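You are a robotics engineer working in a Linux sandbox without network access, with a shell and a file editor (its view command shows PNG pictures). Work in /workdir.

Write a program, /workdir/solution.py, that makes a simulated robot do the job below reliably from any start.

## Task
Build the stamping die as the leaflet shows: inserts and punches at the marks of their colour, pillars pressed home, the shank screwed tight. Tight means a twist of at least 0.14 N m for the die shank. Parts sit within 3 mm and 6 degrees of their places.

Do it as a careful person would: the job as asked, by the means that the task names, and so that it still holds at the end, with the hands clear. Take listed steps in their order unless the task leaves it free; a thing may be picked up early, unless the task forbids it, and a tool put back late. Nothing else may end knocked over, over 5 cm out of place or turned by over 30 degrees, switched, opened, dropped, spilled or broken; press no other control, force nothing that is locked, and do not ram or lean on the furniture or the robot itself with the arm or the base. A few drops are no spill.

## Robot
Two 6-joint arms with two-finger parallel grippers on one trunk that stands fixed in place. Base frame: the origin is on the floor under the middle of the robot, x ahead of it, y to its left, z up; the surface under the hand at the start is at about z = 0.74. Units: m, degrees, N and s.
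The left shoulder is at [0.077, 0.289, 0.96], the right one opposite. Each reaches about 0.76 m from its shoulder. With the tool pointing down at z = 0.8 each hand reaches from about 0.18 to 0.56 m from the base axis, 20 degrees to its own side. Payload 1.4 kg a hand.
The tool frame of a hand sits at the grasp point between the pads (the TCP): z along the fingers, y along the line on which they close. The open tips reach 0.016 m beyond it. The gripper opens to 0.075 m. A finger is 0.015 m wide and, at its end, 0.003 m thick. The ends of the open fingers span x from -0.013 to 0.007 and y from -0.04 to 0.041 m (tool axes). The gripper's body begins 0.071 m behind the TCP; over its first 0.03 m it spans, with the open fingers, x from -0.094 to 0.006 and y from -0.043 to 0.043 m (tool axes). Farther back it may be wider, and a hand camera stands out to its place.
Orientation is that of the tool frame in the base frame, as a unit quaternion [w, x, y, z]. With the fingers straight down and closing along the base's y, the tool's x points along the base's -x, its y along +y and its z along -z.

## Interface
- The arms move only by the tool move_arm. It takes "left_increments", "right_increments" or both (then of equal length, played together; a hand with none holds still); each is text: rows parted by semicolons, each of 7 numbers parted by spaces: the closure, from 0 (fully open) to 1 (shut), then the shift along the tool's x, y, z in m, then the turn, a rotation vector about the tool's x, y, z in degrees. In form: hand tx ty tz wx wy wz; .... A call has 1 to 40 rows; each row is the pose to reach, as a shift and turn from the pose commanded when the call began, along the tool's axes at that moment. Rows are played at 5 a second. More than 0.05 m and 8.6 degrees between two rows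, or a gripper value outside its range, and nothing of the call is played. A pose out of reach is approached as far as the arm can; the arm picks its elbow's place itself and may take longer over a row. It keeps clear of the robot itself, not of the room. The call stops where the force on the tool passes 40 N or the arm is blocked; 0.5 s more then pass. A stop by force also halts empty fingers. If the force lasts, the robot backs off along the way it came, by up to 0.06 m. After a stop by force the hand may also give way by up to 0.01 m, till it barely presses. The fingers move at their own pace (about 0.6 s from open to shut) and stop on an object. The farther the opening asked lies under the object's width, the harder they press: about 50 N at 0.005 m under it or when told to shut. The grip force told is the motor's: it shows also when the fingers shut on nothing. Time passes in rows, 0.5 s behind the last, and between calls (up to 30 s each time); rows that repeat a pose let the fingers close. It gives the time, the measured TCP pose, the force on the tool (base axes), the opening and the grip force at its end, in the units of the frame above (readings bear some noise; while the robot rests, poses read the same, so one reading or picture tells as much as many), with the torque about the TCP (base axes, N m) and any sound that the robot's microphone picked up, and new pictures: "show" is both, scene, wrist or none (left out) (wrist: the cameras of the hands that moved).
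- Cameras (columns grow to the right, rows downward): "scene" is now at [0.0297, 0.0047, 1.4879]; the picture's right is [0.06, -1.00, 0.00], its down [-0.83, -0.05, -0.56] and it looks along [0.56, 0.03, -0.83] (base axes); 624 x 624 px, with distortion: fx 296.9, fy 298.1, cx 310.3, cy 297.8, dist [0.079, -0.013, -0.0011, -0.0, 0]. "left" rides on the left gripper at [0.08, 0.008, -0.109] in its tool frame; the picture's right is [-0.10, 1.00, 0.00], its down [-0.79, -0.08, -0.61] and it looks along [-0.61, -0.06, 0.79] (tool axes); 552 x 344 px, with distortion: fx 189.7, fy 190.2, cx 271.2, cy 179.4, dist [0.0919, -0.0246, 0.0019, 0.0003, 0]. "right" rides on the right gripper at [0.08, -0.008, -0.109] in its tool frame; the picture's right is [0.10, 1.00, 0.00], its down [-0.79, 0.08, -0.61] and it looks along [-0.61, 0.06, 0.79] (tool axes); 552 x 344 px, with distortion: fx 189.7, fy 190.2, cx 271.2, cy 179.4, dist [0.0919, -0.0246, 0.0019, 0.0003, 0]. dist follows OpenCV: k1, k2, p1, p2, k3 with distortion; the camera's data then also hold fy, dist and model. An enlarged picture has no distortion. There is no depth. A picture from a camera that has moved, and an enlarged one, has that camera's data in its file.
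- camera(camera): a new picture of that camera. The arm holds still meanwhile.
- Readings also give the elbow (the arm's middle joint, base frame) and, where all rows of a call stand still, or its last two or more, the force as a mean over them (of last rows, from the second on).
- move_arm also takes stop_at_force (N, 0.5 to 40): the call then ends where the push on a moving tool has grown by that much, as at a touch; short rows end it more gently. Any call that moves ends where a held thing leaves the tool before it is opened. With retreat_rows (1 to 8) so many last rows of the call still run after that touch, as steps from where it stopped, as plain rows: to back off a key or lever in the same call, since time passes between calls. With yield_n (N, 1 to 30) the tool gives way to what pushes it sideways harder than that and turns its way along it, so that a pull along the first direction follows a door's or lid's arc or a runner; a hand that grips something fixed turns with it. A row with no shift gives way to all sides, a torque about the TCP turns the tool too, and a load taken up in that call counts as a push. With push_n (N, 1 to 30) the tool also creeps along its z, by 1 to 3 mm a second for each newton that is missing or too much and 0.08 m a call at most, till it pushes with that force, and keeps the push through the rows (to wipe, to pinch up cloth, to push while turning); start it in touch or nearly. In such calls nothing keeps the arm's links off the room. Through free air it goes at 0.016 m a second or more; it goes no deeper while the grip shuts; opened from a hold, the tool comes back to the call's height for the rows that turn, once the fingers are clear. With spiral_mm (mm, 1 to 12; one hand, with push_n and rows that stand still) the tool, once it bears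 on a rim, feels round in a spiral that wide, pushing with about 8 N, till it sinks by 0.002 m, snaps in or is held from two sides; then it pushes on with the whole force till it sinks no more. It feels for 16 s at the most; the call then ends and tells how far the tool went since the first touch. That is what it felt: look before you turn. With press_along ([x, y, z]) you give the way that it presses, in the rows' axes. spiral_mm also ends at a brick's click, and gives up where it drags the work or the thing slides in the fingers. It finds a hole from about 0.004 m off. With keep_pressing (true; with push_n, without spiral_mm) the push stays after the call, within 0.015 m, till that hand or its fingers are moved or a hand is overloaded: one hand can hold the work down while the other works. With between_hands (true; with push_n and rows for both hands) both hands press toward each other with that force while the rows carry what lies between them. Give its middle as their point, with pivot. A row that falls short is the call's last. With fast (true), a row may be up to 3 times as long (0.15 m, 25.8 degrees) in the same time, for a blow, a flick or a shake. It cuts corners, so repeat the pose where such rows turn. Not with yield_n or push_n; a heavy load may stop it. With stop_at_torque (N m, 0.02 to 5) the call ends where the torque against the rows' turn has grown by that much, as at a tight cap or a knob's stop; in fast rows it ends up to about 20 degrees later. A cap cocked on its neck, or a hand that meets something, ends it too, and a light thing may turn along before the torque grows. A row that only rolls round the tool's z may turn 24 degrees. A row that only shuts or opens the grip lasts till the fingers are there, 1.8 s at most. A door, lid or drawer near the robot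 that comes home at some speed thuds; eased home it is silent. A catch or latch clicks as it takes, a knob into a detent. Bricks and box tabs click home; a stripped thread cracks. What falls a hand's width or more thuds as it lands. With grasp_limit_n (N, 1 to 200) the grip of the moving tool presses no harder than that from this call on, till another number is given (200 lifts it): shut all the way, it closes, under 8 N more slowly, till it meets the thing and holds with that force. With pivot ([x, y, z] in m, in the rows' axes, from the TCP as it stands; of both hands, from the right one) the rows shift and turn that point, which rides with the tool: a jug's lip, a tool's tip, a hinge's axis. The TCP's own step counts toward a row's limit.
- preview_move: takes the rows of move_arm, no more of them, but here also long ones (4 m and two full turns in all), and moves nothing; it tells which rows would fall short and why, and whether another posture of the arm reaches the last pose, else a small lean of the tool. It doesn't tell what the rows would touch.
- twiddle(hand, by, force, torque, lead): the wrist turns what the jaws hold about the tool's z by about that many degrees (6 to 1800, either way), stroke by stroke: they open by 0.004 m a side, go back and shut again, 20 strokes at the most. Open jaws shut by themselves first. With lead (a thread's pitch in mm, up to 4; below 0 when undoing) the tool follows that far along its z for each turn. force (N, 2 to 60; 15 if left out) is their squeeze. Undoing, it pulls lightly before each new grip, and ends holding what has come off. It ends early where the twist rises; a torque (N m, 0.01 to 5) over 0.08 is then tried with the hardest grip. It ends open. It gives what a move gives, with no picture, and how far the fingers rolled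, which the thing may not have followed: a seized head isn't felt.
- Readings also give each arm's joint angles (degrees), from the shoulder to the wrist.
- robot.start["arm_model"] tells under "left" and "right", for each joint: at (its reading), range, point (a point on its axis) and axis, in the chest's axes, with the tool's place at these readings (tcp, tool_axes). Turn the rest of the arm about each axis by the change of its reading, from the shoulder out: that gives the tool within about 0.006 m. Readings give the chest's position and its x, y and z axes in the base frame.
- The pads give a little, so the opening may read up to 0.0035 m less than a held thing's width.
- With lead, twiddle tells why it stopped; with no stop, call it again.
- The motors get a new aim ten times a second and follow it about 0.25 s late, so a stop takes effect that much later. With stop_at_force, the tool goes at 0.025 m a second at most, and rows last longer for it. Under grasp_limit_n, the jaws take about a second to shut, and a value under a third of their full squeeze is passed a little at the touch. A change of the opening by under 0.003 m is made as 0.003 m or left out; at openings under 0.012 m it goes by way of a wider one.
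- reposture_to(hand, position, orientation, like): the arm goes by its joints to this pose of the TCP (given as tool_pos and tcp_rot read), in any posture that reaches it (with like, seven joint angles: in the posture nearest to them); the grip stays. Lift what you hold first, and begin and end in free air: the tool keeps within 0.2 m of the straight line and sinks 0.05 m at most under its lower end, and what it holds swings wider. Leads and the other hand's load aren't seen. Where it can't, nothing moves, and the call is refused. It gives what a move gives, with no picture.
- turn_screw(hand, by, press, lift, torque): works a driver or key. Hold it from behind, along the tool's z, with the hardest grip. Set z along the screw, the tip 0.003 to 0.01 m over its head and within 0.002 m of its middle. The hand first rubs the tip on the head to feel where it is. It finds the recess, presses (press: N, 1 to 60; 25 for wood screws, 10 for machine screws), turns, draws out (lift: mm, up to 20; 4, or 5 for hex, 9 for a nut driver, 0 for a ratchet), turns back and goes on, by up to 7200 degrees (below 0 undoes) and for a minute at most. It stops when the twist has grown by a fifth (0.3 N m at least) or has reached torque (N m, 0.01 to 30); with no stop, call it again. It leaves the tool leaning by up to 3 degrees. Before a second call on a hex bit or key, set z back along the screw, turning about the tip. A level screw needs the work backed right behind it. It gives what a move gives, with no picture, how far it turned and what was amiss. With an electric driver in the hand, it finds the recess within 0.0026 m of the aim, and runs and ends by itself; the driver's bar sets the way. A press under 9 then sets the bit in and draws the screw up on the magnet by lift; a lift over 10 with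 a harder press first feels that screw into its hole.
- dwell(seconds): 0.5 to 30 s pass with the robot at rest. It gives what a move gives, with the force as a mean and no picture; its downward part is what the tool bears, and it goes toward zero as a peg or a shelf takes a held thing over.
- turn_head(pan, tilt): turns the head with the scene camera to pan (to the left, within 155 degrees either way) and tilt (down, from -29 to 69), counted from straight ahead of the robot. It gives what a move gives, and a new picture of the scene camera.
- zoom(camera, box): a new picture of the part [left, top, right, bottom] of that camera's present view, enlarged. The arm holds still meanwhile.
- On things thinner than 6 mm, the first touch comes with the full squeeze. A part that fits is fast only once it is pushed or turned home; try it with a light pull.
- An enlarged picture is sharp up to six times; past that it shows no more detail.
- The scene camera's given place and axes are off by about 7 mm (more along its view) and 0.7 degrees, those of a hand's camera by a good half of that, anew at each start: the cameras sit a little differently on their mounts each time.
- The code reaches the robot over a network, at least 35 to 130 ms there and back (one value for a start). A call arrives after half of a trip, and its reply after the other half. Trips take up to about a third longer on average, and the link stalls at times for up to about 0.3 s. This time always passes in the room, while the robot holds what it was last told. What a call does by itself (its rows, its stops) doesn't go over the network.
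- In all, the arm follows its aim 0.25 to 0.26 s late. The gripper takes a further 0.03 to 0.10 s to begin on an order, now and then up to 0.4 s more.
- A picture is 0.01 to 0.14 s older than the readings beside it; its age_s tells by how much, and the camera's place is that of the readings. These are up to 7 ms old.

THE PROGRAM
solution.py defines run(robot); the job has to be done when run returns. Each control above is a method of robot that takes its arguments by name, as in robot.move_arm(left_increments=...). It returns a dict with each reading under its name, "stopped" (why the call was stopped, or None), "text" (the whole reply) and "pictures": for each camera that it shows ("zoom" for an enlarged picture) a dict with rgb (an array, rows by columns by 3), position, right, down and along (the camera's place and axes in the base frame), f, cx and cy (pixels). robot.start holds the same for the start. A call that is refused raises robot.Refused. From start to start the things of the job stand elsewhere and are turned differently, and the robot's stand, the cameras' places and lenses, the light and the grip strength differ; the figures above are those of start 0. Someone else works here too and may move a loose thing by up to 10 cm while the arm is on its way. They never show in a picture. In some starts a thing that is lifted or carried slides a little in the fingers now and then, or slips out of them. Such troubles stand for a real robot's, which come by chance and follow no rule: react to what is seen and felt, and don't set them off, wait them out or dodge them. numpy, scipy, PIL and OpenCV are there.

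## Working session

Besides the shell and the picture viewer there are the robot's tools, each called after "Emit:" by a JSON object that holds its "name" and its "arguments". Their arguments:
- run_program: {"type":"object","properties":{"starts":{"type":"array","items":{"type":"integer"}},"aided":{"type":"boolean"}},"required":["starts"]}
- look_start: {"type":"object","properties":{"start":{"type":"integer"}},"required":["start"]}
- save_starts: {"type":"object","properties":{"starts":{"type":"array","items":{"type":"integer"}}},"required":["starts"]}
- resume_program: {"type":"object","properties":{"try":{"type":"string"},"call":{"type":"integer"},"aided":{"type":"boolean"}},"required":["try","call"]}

Start 0 reads:
time_s: 0.0
left_tool_pos: [0.3158, 0.106, 0.9624]
left_tcp_rot: [-0.001, 0.002, 1.0, -0.003]
left_contact_force: [-0.2, 1.5, -0.5]
left_torque: [0.01, 0.01, 0.06]
left_opening: 0.0749
left_gripper_force: 0.1
left_joint angles: [32.8, 18.6, 0.0, 86.9, 74.4, 89.7, 32.6]
left_elbow: [0.1478, 0.2429, 1.21]
right_tool_pos: [0.2426, -0.4838, 0.961]
right_tcp_rot: [-0.001, 0.001, 1.0, -0.008]
right_contact_force: [0.7, -0.1, -0.6]
right_torque: [0.02, 0.01, -0.02]
right_opening: 0.0749
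right_gripper_force: 0.2
right_joint angles: [-38.6, 4.0, 0.0, 104.8, 70.7, 90.8, -38.5]
right_elbow: [0.0901, -0.324, 1.2229]
chest position: [0.0, -0.0001, 0.96]
chest axes: [[1.0, -0.0004, 0.0], [0.0004, 1.0, 0.0], [0.0, 0.0, 1.0]]
head pan, tilt: [3.5, 55.8]
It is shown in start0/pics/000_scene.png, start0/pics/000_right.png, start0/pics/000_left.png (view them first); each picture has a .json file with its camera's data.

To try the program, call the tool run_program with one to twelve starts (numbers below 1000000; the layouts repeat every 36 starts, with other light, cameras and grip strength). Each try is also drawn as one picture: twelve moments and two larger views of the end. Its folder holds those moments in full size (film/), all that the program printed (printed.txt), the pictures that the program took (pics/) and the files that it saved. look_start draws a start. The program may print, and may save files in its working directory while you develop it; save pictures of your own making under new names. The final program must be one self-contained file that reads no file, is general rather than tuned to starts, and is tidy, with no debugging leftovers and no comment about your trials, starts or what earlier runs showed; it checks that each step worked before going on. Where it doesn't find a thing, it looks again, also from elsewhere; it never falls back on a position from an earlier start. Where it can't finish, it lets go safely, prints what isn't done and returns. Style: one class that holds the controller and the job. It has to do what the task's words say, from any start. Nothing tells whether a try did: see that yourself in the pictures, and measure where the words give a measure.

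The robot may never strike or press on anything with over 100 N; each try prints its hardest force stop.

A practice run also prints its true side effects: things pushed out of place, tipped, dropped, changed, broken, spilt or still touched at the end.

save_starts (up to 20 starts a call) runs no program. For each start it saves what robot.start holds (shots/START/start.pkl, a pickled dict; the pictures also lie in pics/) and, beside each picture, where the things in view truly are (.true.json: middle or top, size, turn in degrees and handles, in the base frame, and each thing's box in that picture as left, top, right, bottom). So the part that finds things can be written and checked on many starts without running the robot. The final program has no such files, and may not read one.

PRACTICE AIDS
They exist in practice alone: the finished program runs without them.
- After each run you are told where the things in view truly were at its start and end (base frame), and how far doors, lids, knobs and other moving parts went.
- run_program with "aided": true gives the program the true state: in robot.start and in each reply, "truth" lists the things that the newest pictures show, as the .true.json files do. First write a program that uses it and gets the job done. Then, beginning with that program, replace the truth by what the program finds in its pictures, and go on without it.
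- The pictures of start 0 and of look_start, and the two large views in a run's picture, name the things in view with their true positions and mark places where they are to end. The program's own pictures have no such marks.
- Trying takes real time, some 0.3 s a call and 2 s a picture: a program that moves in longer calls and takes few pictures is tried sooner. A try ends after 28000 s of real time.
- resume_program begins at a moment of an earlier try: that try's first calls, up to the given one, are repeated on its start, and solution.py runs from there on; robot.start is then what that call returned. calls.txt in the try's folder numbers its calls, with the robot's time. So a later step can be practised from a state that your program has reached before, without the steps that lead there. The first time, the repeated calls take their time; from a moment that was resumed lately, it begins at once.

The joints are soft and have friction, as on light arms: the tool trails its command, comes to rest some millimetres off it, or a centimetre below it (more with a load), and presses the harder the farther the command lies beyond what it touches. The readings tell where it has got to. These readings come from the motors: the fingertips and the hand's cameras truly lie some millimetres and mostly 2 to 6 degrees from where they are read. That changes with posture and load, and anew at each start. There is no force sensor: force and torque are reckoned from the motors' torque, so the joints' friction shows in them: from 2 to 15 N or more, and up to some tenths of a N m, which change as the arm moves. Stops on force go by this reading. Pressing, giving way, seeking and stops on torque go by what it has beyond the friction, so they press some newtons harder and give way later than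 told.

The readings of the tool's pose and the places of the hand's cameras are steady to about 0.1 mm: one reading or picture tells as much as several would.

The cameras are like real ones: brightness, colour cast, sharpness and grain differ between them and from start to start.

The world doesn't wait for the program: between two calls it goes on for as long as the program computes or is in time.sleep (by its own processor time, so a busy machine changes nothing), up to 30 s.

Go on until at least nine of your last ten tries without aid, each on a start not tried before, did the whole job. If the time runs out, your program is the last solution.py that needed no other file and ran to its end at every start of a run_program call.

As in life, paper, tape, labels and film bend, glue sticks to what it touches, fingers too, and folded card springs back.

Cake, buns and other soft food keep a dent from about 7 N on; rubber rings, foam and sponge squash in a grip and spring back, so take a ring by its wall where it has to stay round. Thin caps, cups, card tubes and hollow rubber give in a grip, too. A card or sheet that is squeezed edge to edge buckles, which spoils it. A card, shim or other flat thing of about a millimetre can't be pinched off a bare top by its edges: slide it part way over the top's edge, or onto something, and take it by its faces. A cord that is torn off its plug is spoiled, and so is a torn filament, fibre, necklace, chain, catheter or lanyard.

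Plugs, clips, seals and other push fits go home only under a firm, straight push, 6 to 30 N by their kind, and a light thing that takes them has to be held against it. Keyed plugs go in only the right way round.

```bash
cd /workdir; ls -laR . | head -50; cat start0/pics/*.json; nproc; free -g; python3 -c "import cv2, scipy, numpy; print(cv2.__version__, scipy.__version__, numpy.__version__)"; pip list 2>/dev/null
```

```text
.:
total 16
drwxr-xr-x  4 agent agent 4096 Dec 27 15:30 .
drwxr-xr-x 22 root  root  4096 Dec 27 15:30 ..
drwxr-xr-x  2 agent agent 4096 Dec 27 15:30 pics
drwxr-xr-x  3 agent agent 4096 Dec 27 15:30 start0

./pics:
total 8
drwxr-xr-x 2 agent agent 4096 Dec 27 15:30 .
drwxr-xr-x 4 agent agent 4096 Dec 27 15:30 ..

./start0:
total 12
drwxr-xr-x 3 agent agent 4096 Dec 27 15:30 .
drwxr-xr-x 4 agent agent 4096 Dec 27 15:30 ..
drwxr-xr-x 2 agent agent 4096 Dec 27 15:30 pics

./start0/pics:
total 1112
drwxr-xr-x 2 agent agent   4096 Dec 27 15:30 .
drwxr-xr-x 3 agent agent   4096 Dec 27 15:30 ..
-rw-r--r-- 1 agent agent    277 Jan  1  1970 000_left.json
-rw-r--r-- 1 agent agent 259571 Jan  1  1970 000_left.png
-rw-r--r-- 1 agent agent    274 Jan  1  1970 000_right.json
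-rw-r--r-- 1 agent agent 267783 Jan  1  1970 000_right.png
-rw-r--r-- 1 agent agent    272 Jan  1  1970 000_scene.json
-rw-r--r-- 1 agent agent 583546 Jan  1  1970 000_scene.png
{"position": [0.235, 0.1155, 1.0716], "right": [0.1021, 0.9947, -0.0055], "down": [0.7876, -0.0775, 0.6114], "along": [0.6077, -0.0667, -0.7914], "f": 189.7, "cx": 271.2, "cy": 179.4, "fy": 190.2, "dist": [0.0919, -0.0246, 0.0019, 0.0003, 0], "model": "radial", "age_s": 0.025}{"position": [0.1624, -0.491, 1.071], "right": [-0.095, 0.9954, -0.0159], "down": [0.7885, 0.0849, 0.6092], "along": [0.6076, 0.0454, -0.793], "f": 189.7, "cx": 271.2, "cy": 179.4, "fy": 190.2, "dist": [0.0919, -0.0246, 0.0019, 0.0003, 0], "model": "radial", "age_s": 0.042}{"position": [0.0297, 0.0047, 1.4879], "right": [0.0608, -0.9981, 0.0], "down": [-0.8255, -0.0503, -0.5621], "along": [0.5611, 0.0342, -0.8271], "f": 296.9, "cx": 310.3, "cy": 297.8, "fy": 298.1, "dist": [0.079, -0.013, -0.0011, -0.0, 0], "model": "radial", "age_s": 0.05}2
               total        used        free      shared  buff/cache   available
Mem:               3           0           3           0           0           3
Swap:              0           0           0
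4.12.0 1.16.1 2.3.5
```

View /workdir/start0/pics/000_scene.png

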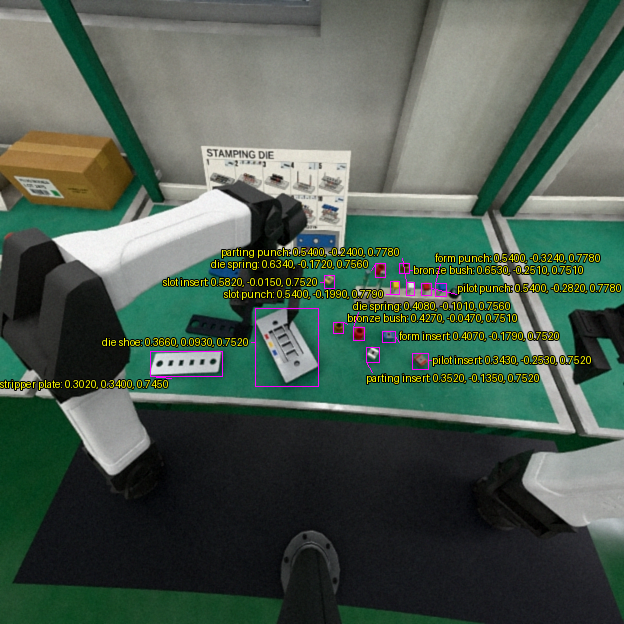

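View /workdir/start0/pics/000_right.png

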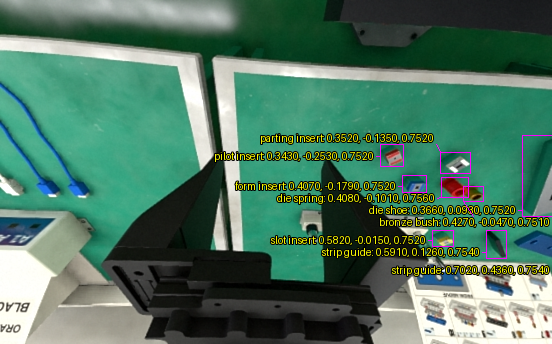

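View /workdir/start0/pics/000_left.png

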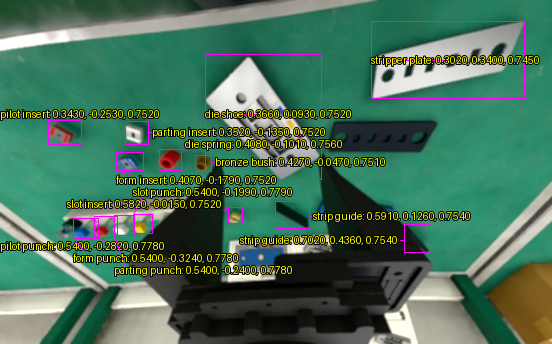

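Emit:
{"name": "save_starts", "arguments": {"starts": [0,1,2,3,4,5,6,7,8,9,10,11,12,13,14,15,16,17]}}

```text
shots/0: start.pkl, pics/000_scene.true.json, pics/000_right.true.json, pics/000_left.true.json
shots/1: start.pkl, pics/000_scene.true.json, pics/000_right.true.json, pics/000_left.true.json
shots/2: start.pkl, pics/000_scene.true.json, pics/000_right.true.json, pics/000_left.true.json
shots/3: start.pkl, pics/000_scene.true.json, pics/000_right.true.json, pics/000_left.true.json
shots/4: start.pkl, pics/000_scene.true.json, pics/000_right.true.json, pics/000_left.true.json
shots/5: start.pkl, pics/000_scene.true.json, pics/000_right.true.json, pics/000_left.true.json
shots/6: start.pkl, pics/000_scene.true.json, pics/000_right.true.json, pics/000_left.true.json
shots/7: start.pkl, pics/000_scene.true.json, pics/000_right.true.json, pics/000_left.true.json
shots/8: start.pkl, pics/000_scene.true.json, pics/000_right.true.json, pics/000_left.true.json
shots/9: start.pkl, pics/000_scene.true.json, pics/000_right.true.json, pics/000_left.true.json
shots/10: start.pkl, pics/000_scene.true.json, pics/000_right.true.json, pics/000_left.true.json
shots/11: start.pkl, pics/000_scene.true.json, pics/000_right.true.json, pics/000_left.true.json
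shots/12: start.pkl, pics/000_scene.true.json, pics/000_right.true.json, pics/000_left.true.json
shots/13: start.pkl, pics/000_scene.true.json, pics/000_right.true.json, pics/000_left.true.json
shots/14: start.pkl, pics/000_scene.true.json, pics/000_right.true.json, pics/000_left.true.json
shots/15: start.pkl, pics/000_scene.true.json, pics/000_right.true.json, pics/000_left.true.json
shots/16: start.pkl, pics/000_scene.true.json, pics/000_right.true.json, pics/000_left.true.json
shots/17: start.pkl, pics/000_scene.true.json, pics/000_right.true.json, pics/000_left.true.json
```

Emit:
{"name": "look_start", "arguments": {"start": 1}}

```text
time_s: 0.0
left_tool_pos: [0.3294, 0.2166, 0.9611]
left_tcp_rot: [0.0, 0.0, 1.0, -0.002]
left_contact_force: [0.0, -0.2, 0.6]
left_torque: [0.02, 0.01, -0.06]
left_opening: 0.0749
left_gripper_force: 0.1
left_joint angles: [14.8, 11.5, 0.0, 96.2, 72.3, 89.8, 14.8]
left_elbow: [0.13, 0.2811, 1.2192]
right_tool_pos: [0.2973, -0.4081, 0.9603]
right_tcp_rot: [0.003, 0.002, 1.0, -0.004]
right_contact_force: [-0.2, -0.1, -0.1]
right_torque: [0.03, 0.01, 0.01]
right_opening: 0.0749
right_gripper_force: 0.1
right_joint angles: [-20.8, 6.2, 0.0, 102.5, 70.9, 90.3, -20.6]
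right_elbow: [0.105, -0.3169, 1.2219]
chest position: [-0.0001, -0.0001, 0.9601]
chest axes: [[1.0, -0.0004, 0.0], [0.0004, 1.0, 0.0], [0.0, 0.0, 1.0]]
head pan, tilt: [19.2, 68.8]
pictures: runs/002_start1/pics/000_scene.png, runs/002_start1/pics/000_right.png, runs/002_start1/pics/000_left.png
```

```bash
cd /workdir; cat shots/0/pics/000_scene.true.json; echo; cat shots/0/pics/000_left.true.json; echo; python3 -c "
import pickle
d=pickle.load(open('shots/0/start.pkl','rb'))
for k,v in d.items():
    if k=='pictures':
        for c,p in v.items(): print(c,{a:(b if a!='rgb' else b.shape) for a,b in p.items()})
    else: print(k,repr(v))
"
```

```text
{"time_s": 0.0, "things": [{"name": "die shoe", "centre": [0.366, 0.093, 0.752], "size": [0.196, 0.092, 0.024], "yaw": -148.0, "tilt": 0, "foot_top_z": [0.74, 0.764], "box": [255, 308, 318, 386]}, {"name": "strip guide", "centre": [0.702, 0.436, 0.754], "size": [0.1, 0.01, 0.028], "yaw": 39.0, "tilt": 0, "foot_top_z": [0.74, 0.768]}, {"name": "die spring", "centre": [0.634, -0.172, 0.756], "size": [0.026, 0.026, 0.032], "yaw": -119.0, "tilt": 0, "foot_top_z": [0.74, 0.772], "box": [375, 263, 385, 277]}, {"name": "bronze bush", "centre": [0.427, -0.047, 0.751], "size": [0.028, 0.028, 0.022], "yaw": 161.0, "tilt": 0, "foot_top_z": [0.74, 0.762], "box": [333, 322, 343, 333]}, {"name": "strip guide", "centre": [0.591, 0.126, 0.754], "size": [0.1, 0.01, 0.028], "yaw": 46.0, "tilt": 0, "foot_top_z": [0.74, 0.768]}, {"name": "die spring", "centre": [0.408, -0.101, 0.756], "size": [0.026, 0.026, 0.032], "yaw": 20.0, "tilt": 0, "foot_top_z": [0.74, 0.772], "box": [353, 327, 364, 340]}, {"name": "bronze bush", "centre": [0.653, -0.251, 0.751], "size": [0.028, 0.028, 0.022], "yaw": -141.0, "tilt": 0, "foot_top_z": [0.74, 0.762], "box":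 [399, 263, 409, 273]}, {"name": "pilot insert", "centre": [0.343, -0.253, 0.752], "size": [0.021, 0.025, 0.025], "yaw": 129.0, "tilt": 0, "foot_top_z": [0.74, 0.765], "box": [412, 353, 428, 369]}, {"name": "pilot punch", "centre": [0.54, -0.282, 0.778], "size": [0.015, 0.019, 0.067], "yaw": -90.0, "tilt": 0, "foot_top_z": [0.745, 0.812], "box": [421, 283, 431, 295]}, {"name": "slot insert", "centre": [0.582, -0.015, 0.752], "size": [0.021, 0.025, 0.025], "yaw": 54.0, "tilt": 0, "foot_top_z": [0.74, 0.765], "box": [324, 275, 334, 288]}, {"name": "slot punch", "centre": [0.54, -0.199, 0.779], "size": [0.015, 0.019, 0.067], "yaw": -90.0, "tilt": 1, "foot_top_z": [0.745, 0.812], "box": [390, 281, 399, 294]}, {"name": "form insert", "centre": [0.407, -0.179, 0.752], "size": [0.021, 0.025, 0.025], "yaw": 7.0, "tilt": 0, "foot_top_z": [0.74, 0.765], "box": [382, 331, 395, 342]}, {"name": "form punch", "centre": [0.54, -0.324, 0.778], "size": [0.015, 0.019, 0.067], "yaw": -90.0, "tilt": 0, "foot_top_z": [0.745, 0.812], "box": [435, 283, 446, 296]}, {"name": "parting insert", "centre": [0.352, -0.135, 0.752], "size": [0.021, 0.025, 0.025], "yaw": -119.0, "tilt": 0, "foot_top_z": [0.74, 0.765], "box": [366, 347, 379, 362]}, {"name": "parting punch", "centre": [0.54, -0.24, 0.778], "size": [0.015, 0.019, 0.067], "yaw": -90.0, "tilt": 0, "foot_top_z": [0.745, 0.812], "box": [406, 282, 414, 295]}, {"name": "stripper plate", "centre": [0.302, 0.34, 0.745], "size": [0.166, 0.056, 0.01], "yaw": -85.0, "tilt": 0, "foot_top_z": [0.74, 0.75], "box": [150, 351, 222, 376]}]}
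{"time_s": 0.0, "things": [{"name": "die shoe", "centre": [0.366, 0.093, 0.752], "size": [0.196, 0.092, 0.024], "yaw": -148.0, "tilt": 0, "foot_top_z": [0.74, 0.764], "box": [205, 54, 321, 179]}, {"name": "strip guide", "centre": [0.702, 0.436, 0.754], "size": [0.1, 0.01, 0.028], "yaw": 39.0, "tilt": 0, "foot_top_z": [0.74, 0.768], "box": [404, 224, 429, 252]}, {"name": "die spring", "centre": [0.634, -0.172, 0.756], "size": [0.026, 0.026, 0.032], "yaw": -119.0, "tilt": 0, "foot_top_z": [0.74, 0.772]}, {"name": "bronze bush", "centre": [0.427, -0.047, 0.751], "size": [0.028, 0.028, 0.022], "yaw": 161.0, "tilt": 0, "foot_top_z": [0.74, 0.762], "box": [195, 155, 211, 171]}, {"name": "strip guide", "centre": [0.591, 0.126, 0.754], "size": [0.1, 0.01, 0.028], "yaw": 46.0, "tilt": 0, "foot_top_z": [0.74, 0.768], "box": [275, 201, 309, 228]}, {"name": "die spring", "centre": [0.408, -0.101, 0.756], "size": [0.026, 0.026, 0.032], "yaw": 20.0, "tilt": 0, "foot_top_z": [0.74, 0.772], "box": [159, 149, 181, 170]}, {"name": "bronze bush", "centre": [0.653, -0.251, 0.751], "size": [0.028, 0.028, 0.022], "yaw": -141.0, "tilt": 0, "foot_top_z": [0.74, 0.762]}, {"name": "pilot insert", "centre": [0.343, -0.253, 0.752], "size": [0.021, 0.025, 0.025], "yaw": 129.0, "tilt": 0, "foot_top_z": [0.74, 0.765], "box": [48, 120, 81, 144]}, {"name": "pilot punch", "centre": [0.54, -0.282, 0.778], "size": [0.015, 0.019, 0.067], "yaw": -90.0, "tilt": 0, "foot_top_z": [0.745, 0.812], "box": [94, 216, 117, 237]}, {"name": "slot insert", "centre": [0.582, -0.015, 0.752], "size": [0.021, 0.025, 0.025], "yaw": 54.0, "tilt": 0, "foot_top_z": [0.74, 0.765], "box": [228, 207, 242, 223]}, {"name": "slot punch", "centre": [0.54, -0.199, 0.779], "size": [0.015, 0.019, 0.067], "yaw": -90.0, "tilt": 1, "foot_top_z":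 [0.745, 0.812], "box": [133, 214, 152, 233]}, {"name": "form insert", "centre": [0.407, -0.179, 0.752], "size": [0.021, 0.025, 0.025], "yaw": 7.0, "tilt": 0, "foot_top_z": [0.74, 0.765], "box": [116, 152, 143, 170]}, {"name": "form punch", "centre": [0.54, -0.324, 0.778], "size": [0.015, 0.019, 0.067], "yaw": -90.0, "tilt": 0, "foot_top_z": [0.745, 0.812], "box": [73, 218, 98, 238]}, {"name": "parting insert", "centre": [0.352, -0.135, 0.752], "size": [0.021, 0.025, 0.025], "yaw": -119.0, "tilt": 0, "foot_top_z": [0.74, 0.765], "box": [125, 121, 148, 144]}, {"name": "parting punch", "centre": [0.54, -0.24, 0.778], "size": [0.015, 0.019, 0.067], "yaw": -90.0, "tilt": 0, "foot_top_z": [0.745, 0.812], "box": [114, 215, 134, 235]}, {"name": "stripper plate", "centre": [0.302, 0.34, 0.745], "size": [0.166, 0.056, 0.01], "yaw": -85.0, "tilt": 0, "foot_top_z": [0.74, 0.75], "box": [371, 21, 524, 98]}]}
stopped None
text 'time_s: 0.0\nleft_tool_pos: [0.3158, 0.106, 0.9624]\nleft_tcp_rot: [-0.001, 0.002, 1.0, -0.003]\nleft_contact_force: [-0.2, 1.5, -0.5]\nleft_torque: [0.01, 0.01, 0.06]\nleft_opening: 0.0749\nleft_gripper_force: 0.1\nleft_joint angles: [32.8, 18.6, 0.0, 86.9, 74.4, 89.7, 32.6]\nleft_elbow: [0.1478, 0.2429, 1.21]\nright_tool_pos: [0.2426, -0.4838, 0.961]\nright_tcp_rot: [-0.001, 0.001, 1.0, -0.008]\nright_contact_force: [0.7, -0.1, -0.6]\nright_torque: [0.02, 0.01, -0.02]\nright_opening: 0.0749\nright_gripper_force: 0.2\nright_joint angles: [-38.6, 4.0, 0.0, 104.8, 70.7, 90.8, -38.5]\nright_elbow: [0.0901, -0.324, 1.2229]\nchest position: [0.0, -0.0001, 0.96]\nchest axes: [[1.0, -0.0004, 0.0], [0.0004, 1.0, 0.0], [0.0, 0.0, 1.0]]\nhead pan, tilt: [3.5, 55.8]'
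time_s 0.0
left_tool_pos [0.3158, 0.106, 0.9624]
left_tcp_rot [-0.001, 0.002, 1.0, -0.003]
left_contact_force [-0.2, 1.5, -0.5]
left_torque [0.01, 0.01, 0.06]
left_opening 0.0749
left_gripper_force 0.1
left_joint angles [32.8, 18.6, 0.0, 86.9, 74.4, 89.7, 32.6]
left_elbow [0.1478, 0.2429, 1.21]
right_tool_pos [0.2426, -0.4838, 0.961]
right_tcp_rot [-0.001, 0.001, 1.0, -0.008]
right_contact_force [0.7, -0.1, -0.6]
right_torque [0.02, 0.01, -0.02]
right_opening 0.0749
right_gripper_force 0.2
right_joint angles [-38.6, 4.0, 0.0, 104.8, 70.7, 90.8, -38.5]
right_elbow [0.0901, -0.324, 1.2229]
chest position [0.0, -0.0001, 0.96]
chest axes [[1.0, -0.0004, 0.0], [0.0004, 1.0, 0.0], [0.0, 0.0, 1.0]]
head pan, tilt [3.5, 55.8]
scene {'position': array([0.0297, 0.0047, 1.4879]), 'right': array([ 0.0608, -0.9981,  0.    ]), 'down': array([-0.8255, -0.0503, -0.5621]), 'along': array([ 0.5611,  0.0342, -0.8271]), 'f': 296.9, 'cx': 310.3, 'cy': 297.8, 'fy': 298.1, 'dist': array([ 0.079 , -0.013 , -0.0011, -0.    ,  0.    ]), 'model': 'radial', 'age_s': 0.05, 'rgb': (624, 624, 3)}
right {'position': array([ 0.1624, -0.491 ,  1.071 ]), 'right': array([-0.095 ,  0.9954, -0.0159]), 'down': array([0.7885, 0.0849, 0.6092]), 'along': array([ 0.6076,  0.0454, -0.793 ]), 'f': 189.7, 'cx': 271.2, 'cy': 179.4, 'fy': 190.2, 'dist': array([ 0.0919, -0.0246,  0.0019,  0.0003,  0.    ]), 'model': 'radial', 'age_s': 0.042, 'rgb': (344, 552, 3)}
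left {'position': array([0.235 , 0.1155, 1.0716]), 'right': array([ 0.1021,  0.9947, -0.0055]), 'down': array([ 0.7876, -0.0775,  0.6114]), 'along': array([ 0.6077, -0.0667, -0.7914]), 'f': 189.7, 'cx': 271.2, 'cy': 179.4, 'fy': 190.2, 'dist': array([ 0.0919, -0.0246,  0.0019,  0.0003,  0.    ]), 'model': 'radial', 'age_s': 0.025, 'rgb': (344, 552, 3)}
arm_model {'left': {'at': [32.81, 18.64, 0.0, 86.87, 74.4, 89.74, 32.6], 'range': [[-148.0, 173.0], [-88.0, 118.0], [0.0, 0.0], [2.0, 175.0], [-88.0, 88.0], [2.0, 178.0], [-118.0, 118.0]], 'point': [[0.06, 0.3, -0.0409], [0.0768, 0.2891, 0.0], [0.0768, 0.2891, 0.0], [0.1477, 0.2434, 0.2502], [0.3596, 0.1068, 0.2425], [0.3929, 0.0854, 0.1685], [0.3597, 0.1066, 0.1332]], 'axis': [[0.0, 0.0, -1.0], [0.5418, 0.8405, 0.0], [0.0, 0.0, 0.0], [0.5418, 0.8405, 0.0], [0.5418, 0.8405, 0.0], [0.8405, -0.5418, 0.0015], [0.0012, 0.0046, 1.0]], 'slides': [False, False, False, False, False, False, False], 'tcp': [0.3155, 0.1062, 0.0022], 'tool_axes': [[-1.0, 0.0036, 0.0011], [0.0036, 1.0, -0.0046], [-0.0012, -0.0046, -1.0]]}, 'right': {'at': [-38.59, 4.02, 0.0, 104.77, 70.74, 90.76, -38.51], 'range': [[-148.0, 173.0], [-88.0, 118.0], [0.0, 0.0], [2.0, 175.0], [-88.0, 88.0], [2.0, 178.0], [-118.0, 118.0]], 'point': [[0.06, -0.3, -0.0409], [0.0756, -0.3125, 0.0], [0.0756, -0.3125, 0.0], [0.0901, -0.324, 0.2634], [0.2865, -0.4807, 0.2413], [0.3178, -0.5058, 0.1676], [0.2869, -0.4817, 0.132]], 'axis': [[0.0, 0.0, 1.0], [0.6238, 0.7816, 0.0], [0.0, 0.0, 0.0], [0.6238, 0.7816, 0.0], [0.6238, 0.7816, 0.0], [-0.7816, 0.6237, -0.0083], [-0.0018, -0.0155, -0.9999]], 'slides': [False, False, False, False, False, False, False], 'tcp': [0.2427, -0.4837, 0.0011], 'tool_axes': [[-1.0, 0.0014, 0.0018], [0.0014, 0.9999, -0.0155], [-0.0018, -0.0155, -0.9999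]]}}
```

View /workdir/runs/002_start1/pics/000_scene.png

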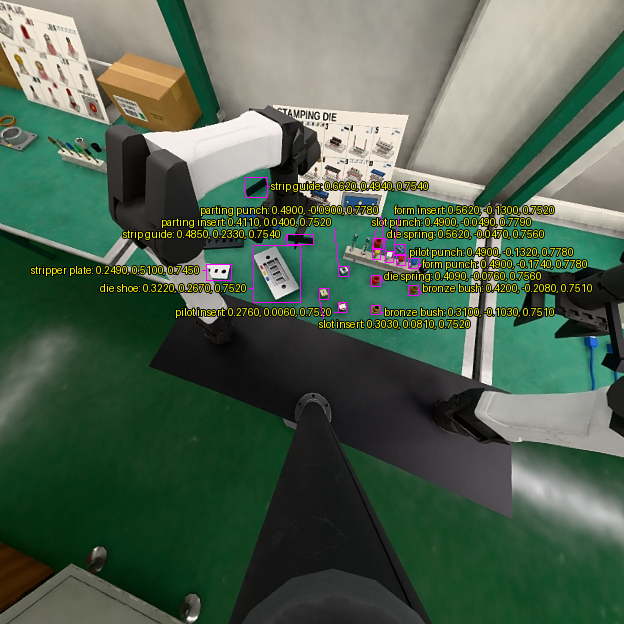

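```bash
cd /workdir; cat > solution.py <<'EOF'
import numpy as np, json
def run(robot):
    s=robot.start
    print(json.dumps(s.get('truth')))
    r=robot.reposture_to(hand='left',position=[0.2,0.55,1.0],orientation=[0,0,1,0])
    print(r['text'])
    r=robot.turn_head(pan=0,tilt=45)
    print(r['text'])
    print(json.dumps(r.get('truth')))
    for box in ([190,200,360,370],[190,200,294,304],[260,200,364,304],[190,260,294,364],[260,260,364,364],
       [140,300,320,480],[300,300,480,480],[235,360,339,464],[345,310,449,414],[170,310,274,414],[130,360,234,464]):
        r=robot.zoom(camera='scene',box=box)
        print(r['text'], {k:v for k,v in r['pictures']['zoom'].items() if k!='rgb'}, r['pictures']['zoom']['rgb'].shape)
EOF
```

```text
(no output)
```

Emit:
{"name": "run_program", "arguments": {"starts": [0], "aided": true}}

```text
start 0: the program ran to its end; ended at 4 s after 13 calls; force stops 0; side effects: none; picture: runs/003_start0/film.png
truly, at the start (base frame, m): die shoe middle [0.366, 0.093, 0.752], turned -148.0 degrees; strip guide middle [0.702, 0.436, 0.754], turned 39.0 degrees; die spring middle [0.634, -0.172, 0.756], turned -119.0 degrees; bronze bush middle [0.427, -0.047, 0.751], turned 161.0 degrees; strip guide middle [0.591, 0.126, 0.754], turned 46.0 degrees; die spring middle [0.408, -0.101, 0.756], turned 20.0 degrees; bronze bush middle [0.653, -0.251, 0.751], turned -141.0 degrees; pilot insert middle [0.343, -0.253, 0.752], turned 129.0 degrees; pilot punch middle [0.54, -0.282, 0.778], turned -90.0 degrees; slot insert middle [0.582, -0.015, 0.752], turned 54.0 degrees; slot punch middle [0.54, -0.199, 0.779], turned -90.0 degrees; form insert middle [0.407, -0.179, 0.752], turned 7.0 degrees; form punch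 middle [0.54, -0.324, 0.778], turned -90.0 degrees; parting insert middle [0.352, -0.135, 0.752], turned -119.0 degrees; parting punch middle [0.54, -0.24, 0.778], turned -90.0 degrees; stripper plate middle [0.302, 0.34, 0.745], turned -85.0 degrees
truly, at the end (base frame, m): die shoe middle [0.366, 0.093, 0.752], turned -148.0 degrees; strip guide middle [0.702, 0.436, 0.754], turned 39.0 degrees; die spring middle [0.634, -0.172, 0.756], turned -119.0 degrees; bronze bush middle [0.427, -0.047, 0.751], turned 161.0 degrees; strip guide middle [0.591, 0.126, 0.754], turned 46.0 degrees; die spring middle [0.408, -0.101, 0.756], turned 20.0 degrees; bronze bush middle [0.653, -0.251, 0.751], turned -141.0 degrees; pilot insert middle [0.343, -0.253, 0.752], turned 129.0 degrees; pilot punch middle [0.54, -0.282, 0.778], turned -90.0 degrees; slot insert middle [0.582, -0.015, 0.752], turned 54.0 degrees; slot punch middle [0.54, -0.199, 0.779], turned -90.0 degrees; form insert middle [0.407, -0.179, 0.752], turned 7.0 degrees; form punch middle [0.54, -0.324, 0.778], turned -90.0 degrees; parting insert middle [0.352, -0.135, 0.752], turned -119.0 degrees; parting punch middle [0.54, -0.24, 0.778], turned -90.0 degrees; stripper plate middle [0.302, 0.34, 0.745], turned -85.0 degrees
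 'cy': 583.5, 'age_s': 0.022} (624, 624, 3)
6.04 times; it has an f, cx and cy of its own {'position': array([4.1100e-02, 1.0000e-04, 1.5032e+00]), 'right': array([ 0.0011, -1.    ,  0.    ]), 'down': array([-0.7078, -0.0008, -0.7064]), 'along': array([ 0.7064,  0.0008, -0.7078]), 'f': 1793.4, 'cx': 720.0, 'cy': 227.0, 'age_s': 0.025} (624, 624, 3)
6.02 times; it has an f, cx and cy of its own {'position': array([4.1100e-02, 1.0000e-04, 1.5032e+00]), 'right': array([ 0.0011, -1.    ,  0.    ]), 'down': array([-0.7078, -0.0008, -0.7064]), 'along': array([ 0.7064,  0.0008, -0.7078]), 'f': 1786.7, 'cx': 301.8, 'cy': 227.3, 'age_s': 0.029} (624, 624, 3)
3.54 times; it has an f, cx and cy of its own {'position': array([4.1100e-02, 1.0000e-04, 1.5032e+00]), 'right': array([ 0.0011, -1.    ,  0.    ]), 'down': array([-0.7078, -0.0008, -0.7064]), 'along': array([ 0.7064,  0.0008, -0.7078]), 'f': 1051.9, 'cx': 589.6, 'cy': -5.8, 'age_s': 0.042} (624, 624, 3)
3.54 times; it has an f, cx and cy of its own {'position': array([4.1100e-02, 1.0000e-04, 1.5032e+00]), 'right': array([ 0.0011, -1.    ,  0.    ]), 'down': array([-0.7078, -0.0008, -0.7064]), 'along': array([ 0.7064,  0.0008, -0.7078]), 'f': 1051.9, 'cx': 36.4, 'cy': -5.8, 'age_s': 0.046} (624, 624, 3)
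6.04 times; it has an f, cx and cy of its own {'position': array([4.1100e-02, 1.0000e-04, 1.5032e+00]), 'right': array([ 0.0011, -1.    ,  0.    ]), 'down': array([-0.7078, -0.0008, -0.7064]), 'along': array([ 0.7064,  0.0008, -0.7078]), 'f': 1793.4, 'cx': 451.1, 'cy': -363.5, 'age_s': 0.026} (624, 624, 3)
6.09 times; it has an f, cx and cy of its own {'position': array([4.1100e-02, 1.0000e-04, 1.5032e+00]), 'right': array([ 0.0011, -1.    ,  0.    ]), 'down': array([-0.7078, -0.0008, -0.7064]), 'along': array([ 0.7064,  0.0008, -0.7078]), 'f': 1808.5, 'cx': -208.3, 'cy': -73.4, 'age_s': 0.03} (624, 624, 3)
6.09 times; it has an f, cx and cy of its own {'position': array([4.1100e-02, 1.0000e-04, 1.5032e+00]), 'right': array([ 0.0011, -1.    ,  0.    ]), 'down': array([-0.7078, -0.0008, -0.7064]), 'along': array([ 0.7064,  0.0008, -0.7078]), 'f': 1808.5, 'cx': 841.7, 'cy': -73.4, 'age_s': 0.033} (624, 624, 3)
6.17 times; it has an f, cx and cy of its own {'position': array([4.1100e-02, 1.0000e-04, 1.5032e+00]), 'right': array([ 0.0011, -1.    ,  0.    ]), 'down': array([-0.7078, -0.0008, -0.7064]), 'along': array([ 0.7064,  0.0008, -0.7078]), 'f': 1832.2, 'cx': 1082.5, 'cy': -372.8, 'age_s': 0.037} (624, 624, 3)
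```

```bash
cd /workdir; ls -R runs/003_start0; head -c 6000 runs/003_start0/printed.txt; cat runs/003_start0/calls.txt
```

```text
runs/003_start0:
calls.txt
film
film.png
pics
printed.txt
solution.py

runs/003_start0/film:
00_0s.png
01_0s.png
02_0s.png
03_3s.png
04_3s.png
05_3s.png
06_3s.png
07_3s.png
08_3s.png
09_4s.png
10_4s.png
11_4s.png

runs/003_start0/pics:
000_left.json
000_left.png
000_right.json
000_right.png
000_scene.json
000_scene.png
002_scene.json
002_scene.png
003_zoom.json
003_zoom.png
004_zoom.json
004_zoom.png
005_zoom.json
005_zoom.png
006_zoom.json
006_zoom.png
007_zoom.json
007_zoom.png
008_zoom.json
008_zoom.png
009_zoom.json
009_zoom.png
010_zoom.json
010_zoom.png
011_zoom.json
011_zoom.png
012_zoom.json
012_zoom.png
013_zoom.json
013_zoom.png
[{"name": "die shoe", "centre": [0.366, 0.093, 0.752], "size": [0.196, 0.092, 0.024], "yaw": -148.0, "tilt": 0, "foot_top_z": [0.74, 0.764]}, {"name": "strip guide", "centre": [0.702, 0.436, 0.754], "size": [0.1, 0.01, 0.028], "yaw": 39.0, "tilt": 0, "foot_top_z": [0.74, 0.768]}, {"name": "die spring", "centre": [0.634, -0.172, 0.756], "size": [0.026, 0.026, 0.032], "yaw": -119.0, "tilt": 0, "foot_top_z": [0.74, 0.772]}, {"name": "bronze bush", "centre": [0.427, -0.047, 0.751], "size": [0.028, 0.028, 0.022], "yaw": 161.0, "tilt": 0, "foot_top_z": [0.74, 0.762]}, {"name": "strip guide", "centre": [0.591, 0.126, 0.754], "size": [0.1, 0.01, 0.028], "yaw": 46.0, "tilt": 0, "foot_top_z": [0.74, 0.768]}, {"name": "die spring", "centre": [0.408, -0.101, 0.756], "size": [0.026, 0.026, 0.032], "yaw": 20.0, "tilt": 0, "foot_top_z": [0.74, 0.772]}, {"name": "bronze bush", "centre": [0.653, -0.251, 0.751], "size": [0.028, 0.028, 0.022], "yaw": -141.0, "tilt": 0, "foot_top_z": [0.74, 0.762]}, {"name": "pilot insert",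 "centre": [0.343, -0.253, 0.752], "size": [0.021, 0.025, 0.025], "yaw": 129.0, "tilt": 0, "foot_top_z": [0.74, 0.765]}, {"name": "pilot punch", "centre": [0.54, -0.282, 0.778], "size": [0.015, 0.019, 0.067], "yaw": -90.0, "tilt": 0, "foot_top_z": [0.745, 0.812]}, {"name": "slot insert", "centre": [0.582, -0.015, 0.752], "size": [0.021, 0.025, 0.025], "yaw": 54.0, "tilt": 0, "foot_top_z": [0.74, 0.765]}, {"name": "slot punch", "centre": [0.54, -0.199, 0.779], "size": [0.015, 0.019, 0.067], "yaw": -90.0, "tilt": 1, "foot_top_z": [0.745, 0.812]}, {"name": "form insert", "centre": [0.407, -0.179, 0.752], "size": [0.021, 0.025, 0.025], "yaw": 7.0, "tilt": 0, "foot_top_z": [0.74, 0.765]}, {"name": "form punch", "centre": [0.54, -0.324, 0.778], "size": [0.015, 0.019, 0.067], "yaw": -90.0, "tilt": 0, "foot_top_z": [0.745, 0.812]}, {"name": "parting insert", "centre": [0.352, -0.135, 0.752], "size": [0.021, 0.025, 0.025], "yaw": -119.0, "tilt": 0, "foot_top_z": [0.74, 0.765]}, {"name": "parting punch", "centre": [0.54, -0.24, 0.778], "size": [0.015, 0.019, 0.067], "yaw": -90.0, "tilt": 0, "foot_top_z": [0.745, 0.812]}, {"name": "stripper plate", "centre": [0.302, 0.34, 0.745], "size": [0.166, 0.056, 0.01], "yaw": -85.0, "tilt": 0, "foot_top_z": [0.74, 0.75]}]
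time_s: 1.7
left_tool_pos: [0.2014, 0.5539, 0.9993]
left_tcp_rot: [-0.002, 0.0, 1.0, 0.009]
left_contact_force: [0.3, 0.3, -0.7]
left_torque: [0.05, 0.0, 0.01]
left_opening: 0.0749
left_gripper_force: 0.0
left_joint angles: [-53.4, 8.7, 0.0, 90.9, 79.7, 90.8, -53.4]
left_elbow: [0.096, 0.3479, 1.2211]
right_tool_pos: [0.2428, -0.4836, 0.961]
right_tcp_rot: [-0.001, 0.001, 1.0, -0.008]
right_contact_force: [-0.6, -0.7, 0.2]
right_torque: [0.01, 0.03, -0.01]
right_opening: 0.0749
right_gripper_force: 0.1
right_joint angles: [-38.6, 4.0, 0.0, 104.8, 70.7, 90.8, -38.5]
right_elbow: [0.0901, -0.324, 1.2229]
chest position: [-0.0001, -0.0001, 0.96]
chest axes: [[1.0, 0.0001, 0.0], [-0.0001, 1.0, 0.0], [0.0, 0.0, 1.0]]
head pan, tilt: [3.5, 55.8]
time_s: 2.9
left_tool_pos: [0.2012, 0.5534, 0.9993]
left_tcp_rot: [-0.003, -0.001, 1.0, 0.008]
left_contact_force: [0.4, 1.5, -0.1]
left_torque: [0.02, -0.04, 0.01]
left_opening: 0.0749
left_gripper_force: 0.1
left_joint angles: [-53.4, 8.7, 0.0, 90.9, 79.9, 90.8, -53.4]
left_elbow: [0.096, 0.3479, 1.2211]
right_tool_pos: [0.2428, -0.4836, 0.961]
right_tcp_rot: [-0.001, 0.001, 1.0, -0.008]
right_contact_force: [-0.2, 0.6, 0.9]
right_torque: [0.03, 0.0, 0.0]
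right_opening: 0.0749
right_gripper_force: 0.1
right_joint angles: [-38.6, 4.0, 0.0, 104.8, 70.7, 90.8, -38.5]
right_elbow: [0.0901, -0.324, 1.2229]
chest position: [0.0, -0.0001, 0.96]
chest axes: [[1.0, 0.0, 0.0], [0.0, 1.0, 0.0], [0.0, 0.0, 1.0]]
head pan, tilt: [0.1, 45.1]
[{"name": "die shoe", "centre": [0.366, 0.093, 0.752], "size": [0.196, 0.092, 0.024], "yaw": -148.0, "tilt": 0, "foot_top_z": [0.74, 0.764]}, {"name": "strip guide", "centre": [0.702, 0.436, 0.754], "size": [0.1, 0.01, 0.028], "yaw": 39.0, "tilt": 0, "foot_top_z": [0.74, 0.768]}, {"name": "die spring", "centre": [0.634, -0.172, 0.756], "size": [0.026, 0.026, 0.032], "yaw": -119.0, "tilt": 0, "foot_top_z": [0.74, 0.772]}, {"name": "bronze bush", "centre": [0.427, -0.047, 0.751], "size": [0.028, 0.028, 0.022], "yaw": 161.0, "tilt": 0, "foot_top_z": [0.74, 0.762]}, {"name": "strip guide", "centre": [0.591, 0.126, 0.754], "size": [0.1, 0.01, 0.028], "yaw": 46.0, "tilt": 0, "foot_top_z": [0.74, 0.768]}, {"name": "die spring", "centre": [0.408, -0.101, 0.756], "size": [0.026, 0.026, 0.032], "yaw": 20.0, "tilt": 0, "foot_top_z": [0.74, 0.772]}, {"name": "bronze bush", "centre": [0.653, -0.251, 0.751], "size": [0.028, 0.028, 0.022], "yaw": -141.0, "tilt": 0, "foot_top_z": [0.74, 0.762]}, {"name": "pilot insert", "centre": [0.343, -0.253, 0.752], "size": [0.021, 0.025, 0.025], "yaw": 129.0, "tilt": 0, "foot_top_z": [0.74, 0.765]}, {"name": "pilot punch", "centre": [0.54, -0.282, 0.778], "size": [0.015, 0.019, 0.067], "yaw": -90.0, "tilt": 0, "foot_top_z": [0.745, 0.812]}, {"name": "slot insert", "centre": [0.582, -0.015, 0.752], "size": [0.021, 0.025, 0.025], "yaw": 54.0, "tilt": 0, "foot_top_z": [0.74, 0.765]}, {"name": "slot punch", "centre": [0.54, -0.199, 0.779], "size": [0.015, 0.019, 0.067], "yaw": -90.0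, "tilt": 1, "foot_top_z": [0.745, 0.812]}, {"name": "form insert", "centre": [0.407, -0.179, 0.752], "size": [0.021, 0.025, 0.025], "yaw": 7.0, "tilt": 0, "foot_top_z": [0.74, 0.765]}, {"name": "form punch", "centre": [0.54, -0.324, 0.778], "size": [0.015, 0.019, 0.067], "yaw": -90.0, "tilt": 0, "foot_top_z": [0.745, 0.812]}, {"name": "parting insert", "centre": [0.352, -0.135, 0.752], "size": [0.021, 0.025, 0.025], "yaw": -119.0, "tilt": 0, "foot_top_z": [0.74, 0.765]}, {"name": "parting punch", "centre": [0.54, -0.24, 0.778], "size": [0.015, 0.019, 0.067], "yaw": -90.0, "tilt": 0, "foot_top_z": [0.745, 0.812]}, {"name": "stripper plate", "centre": [0.302, 0.34, 0.745], "size": [0.11 1.7 s reposture_to
2 2.9 s turn_head
3 3.0 s zoom
4 3.1 s zoom
5 3.2 s zoom
6 3.2 s zoom
7 3.3 s zoom
8 3.4 s zoom
9 3.5 s zoom
10 3.5 s zoom
11 3.6 s zoom
12 3.7 s zoom
13 3.7 s zoom
```

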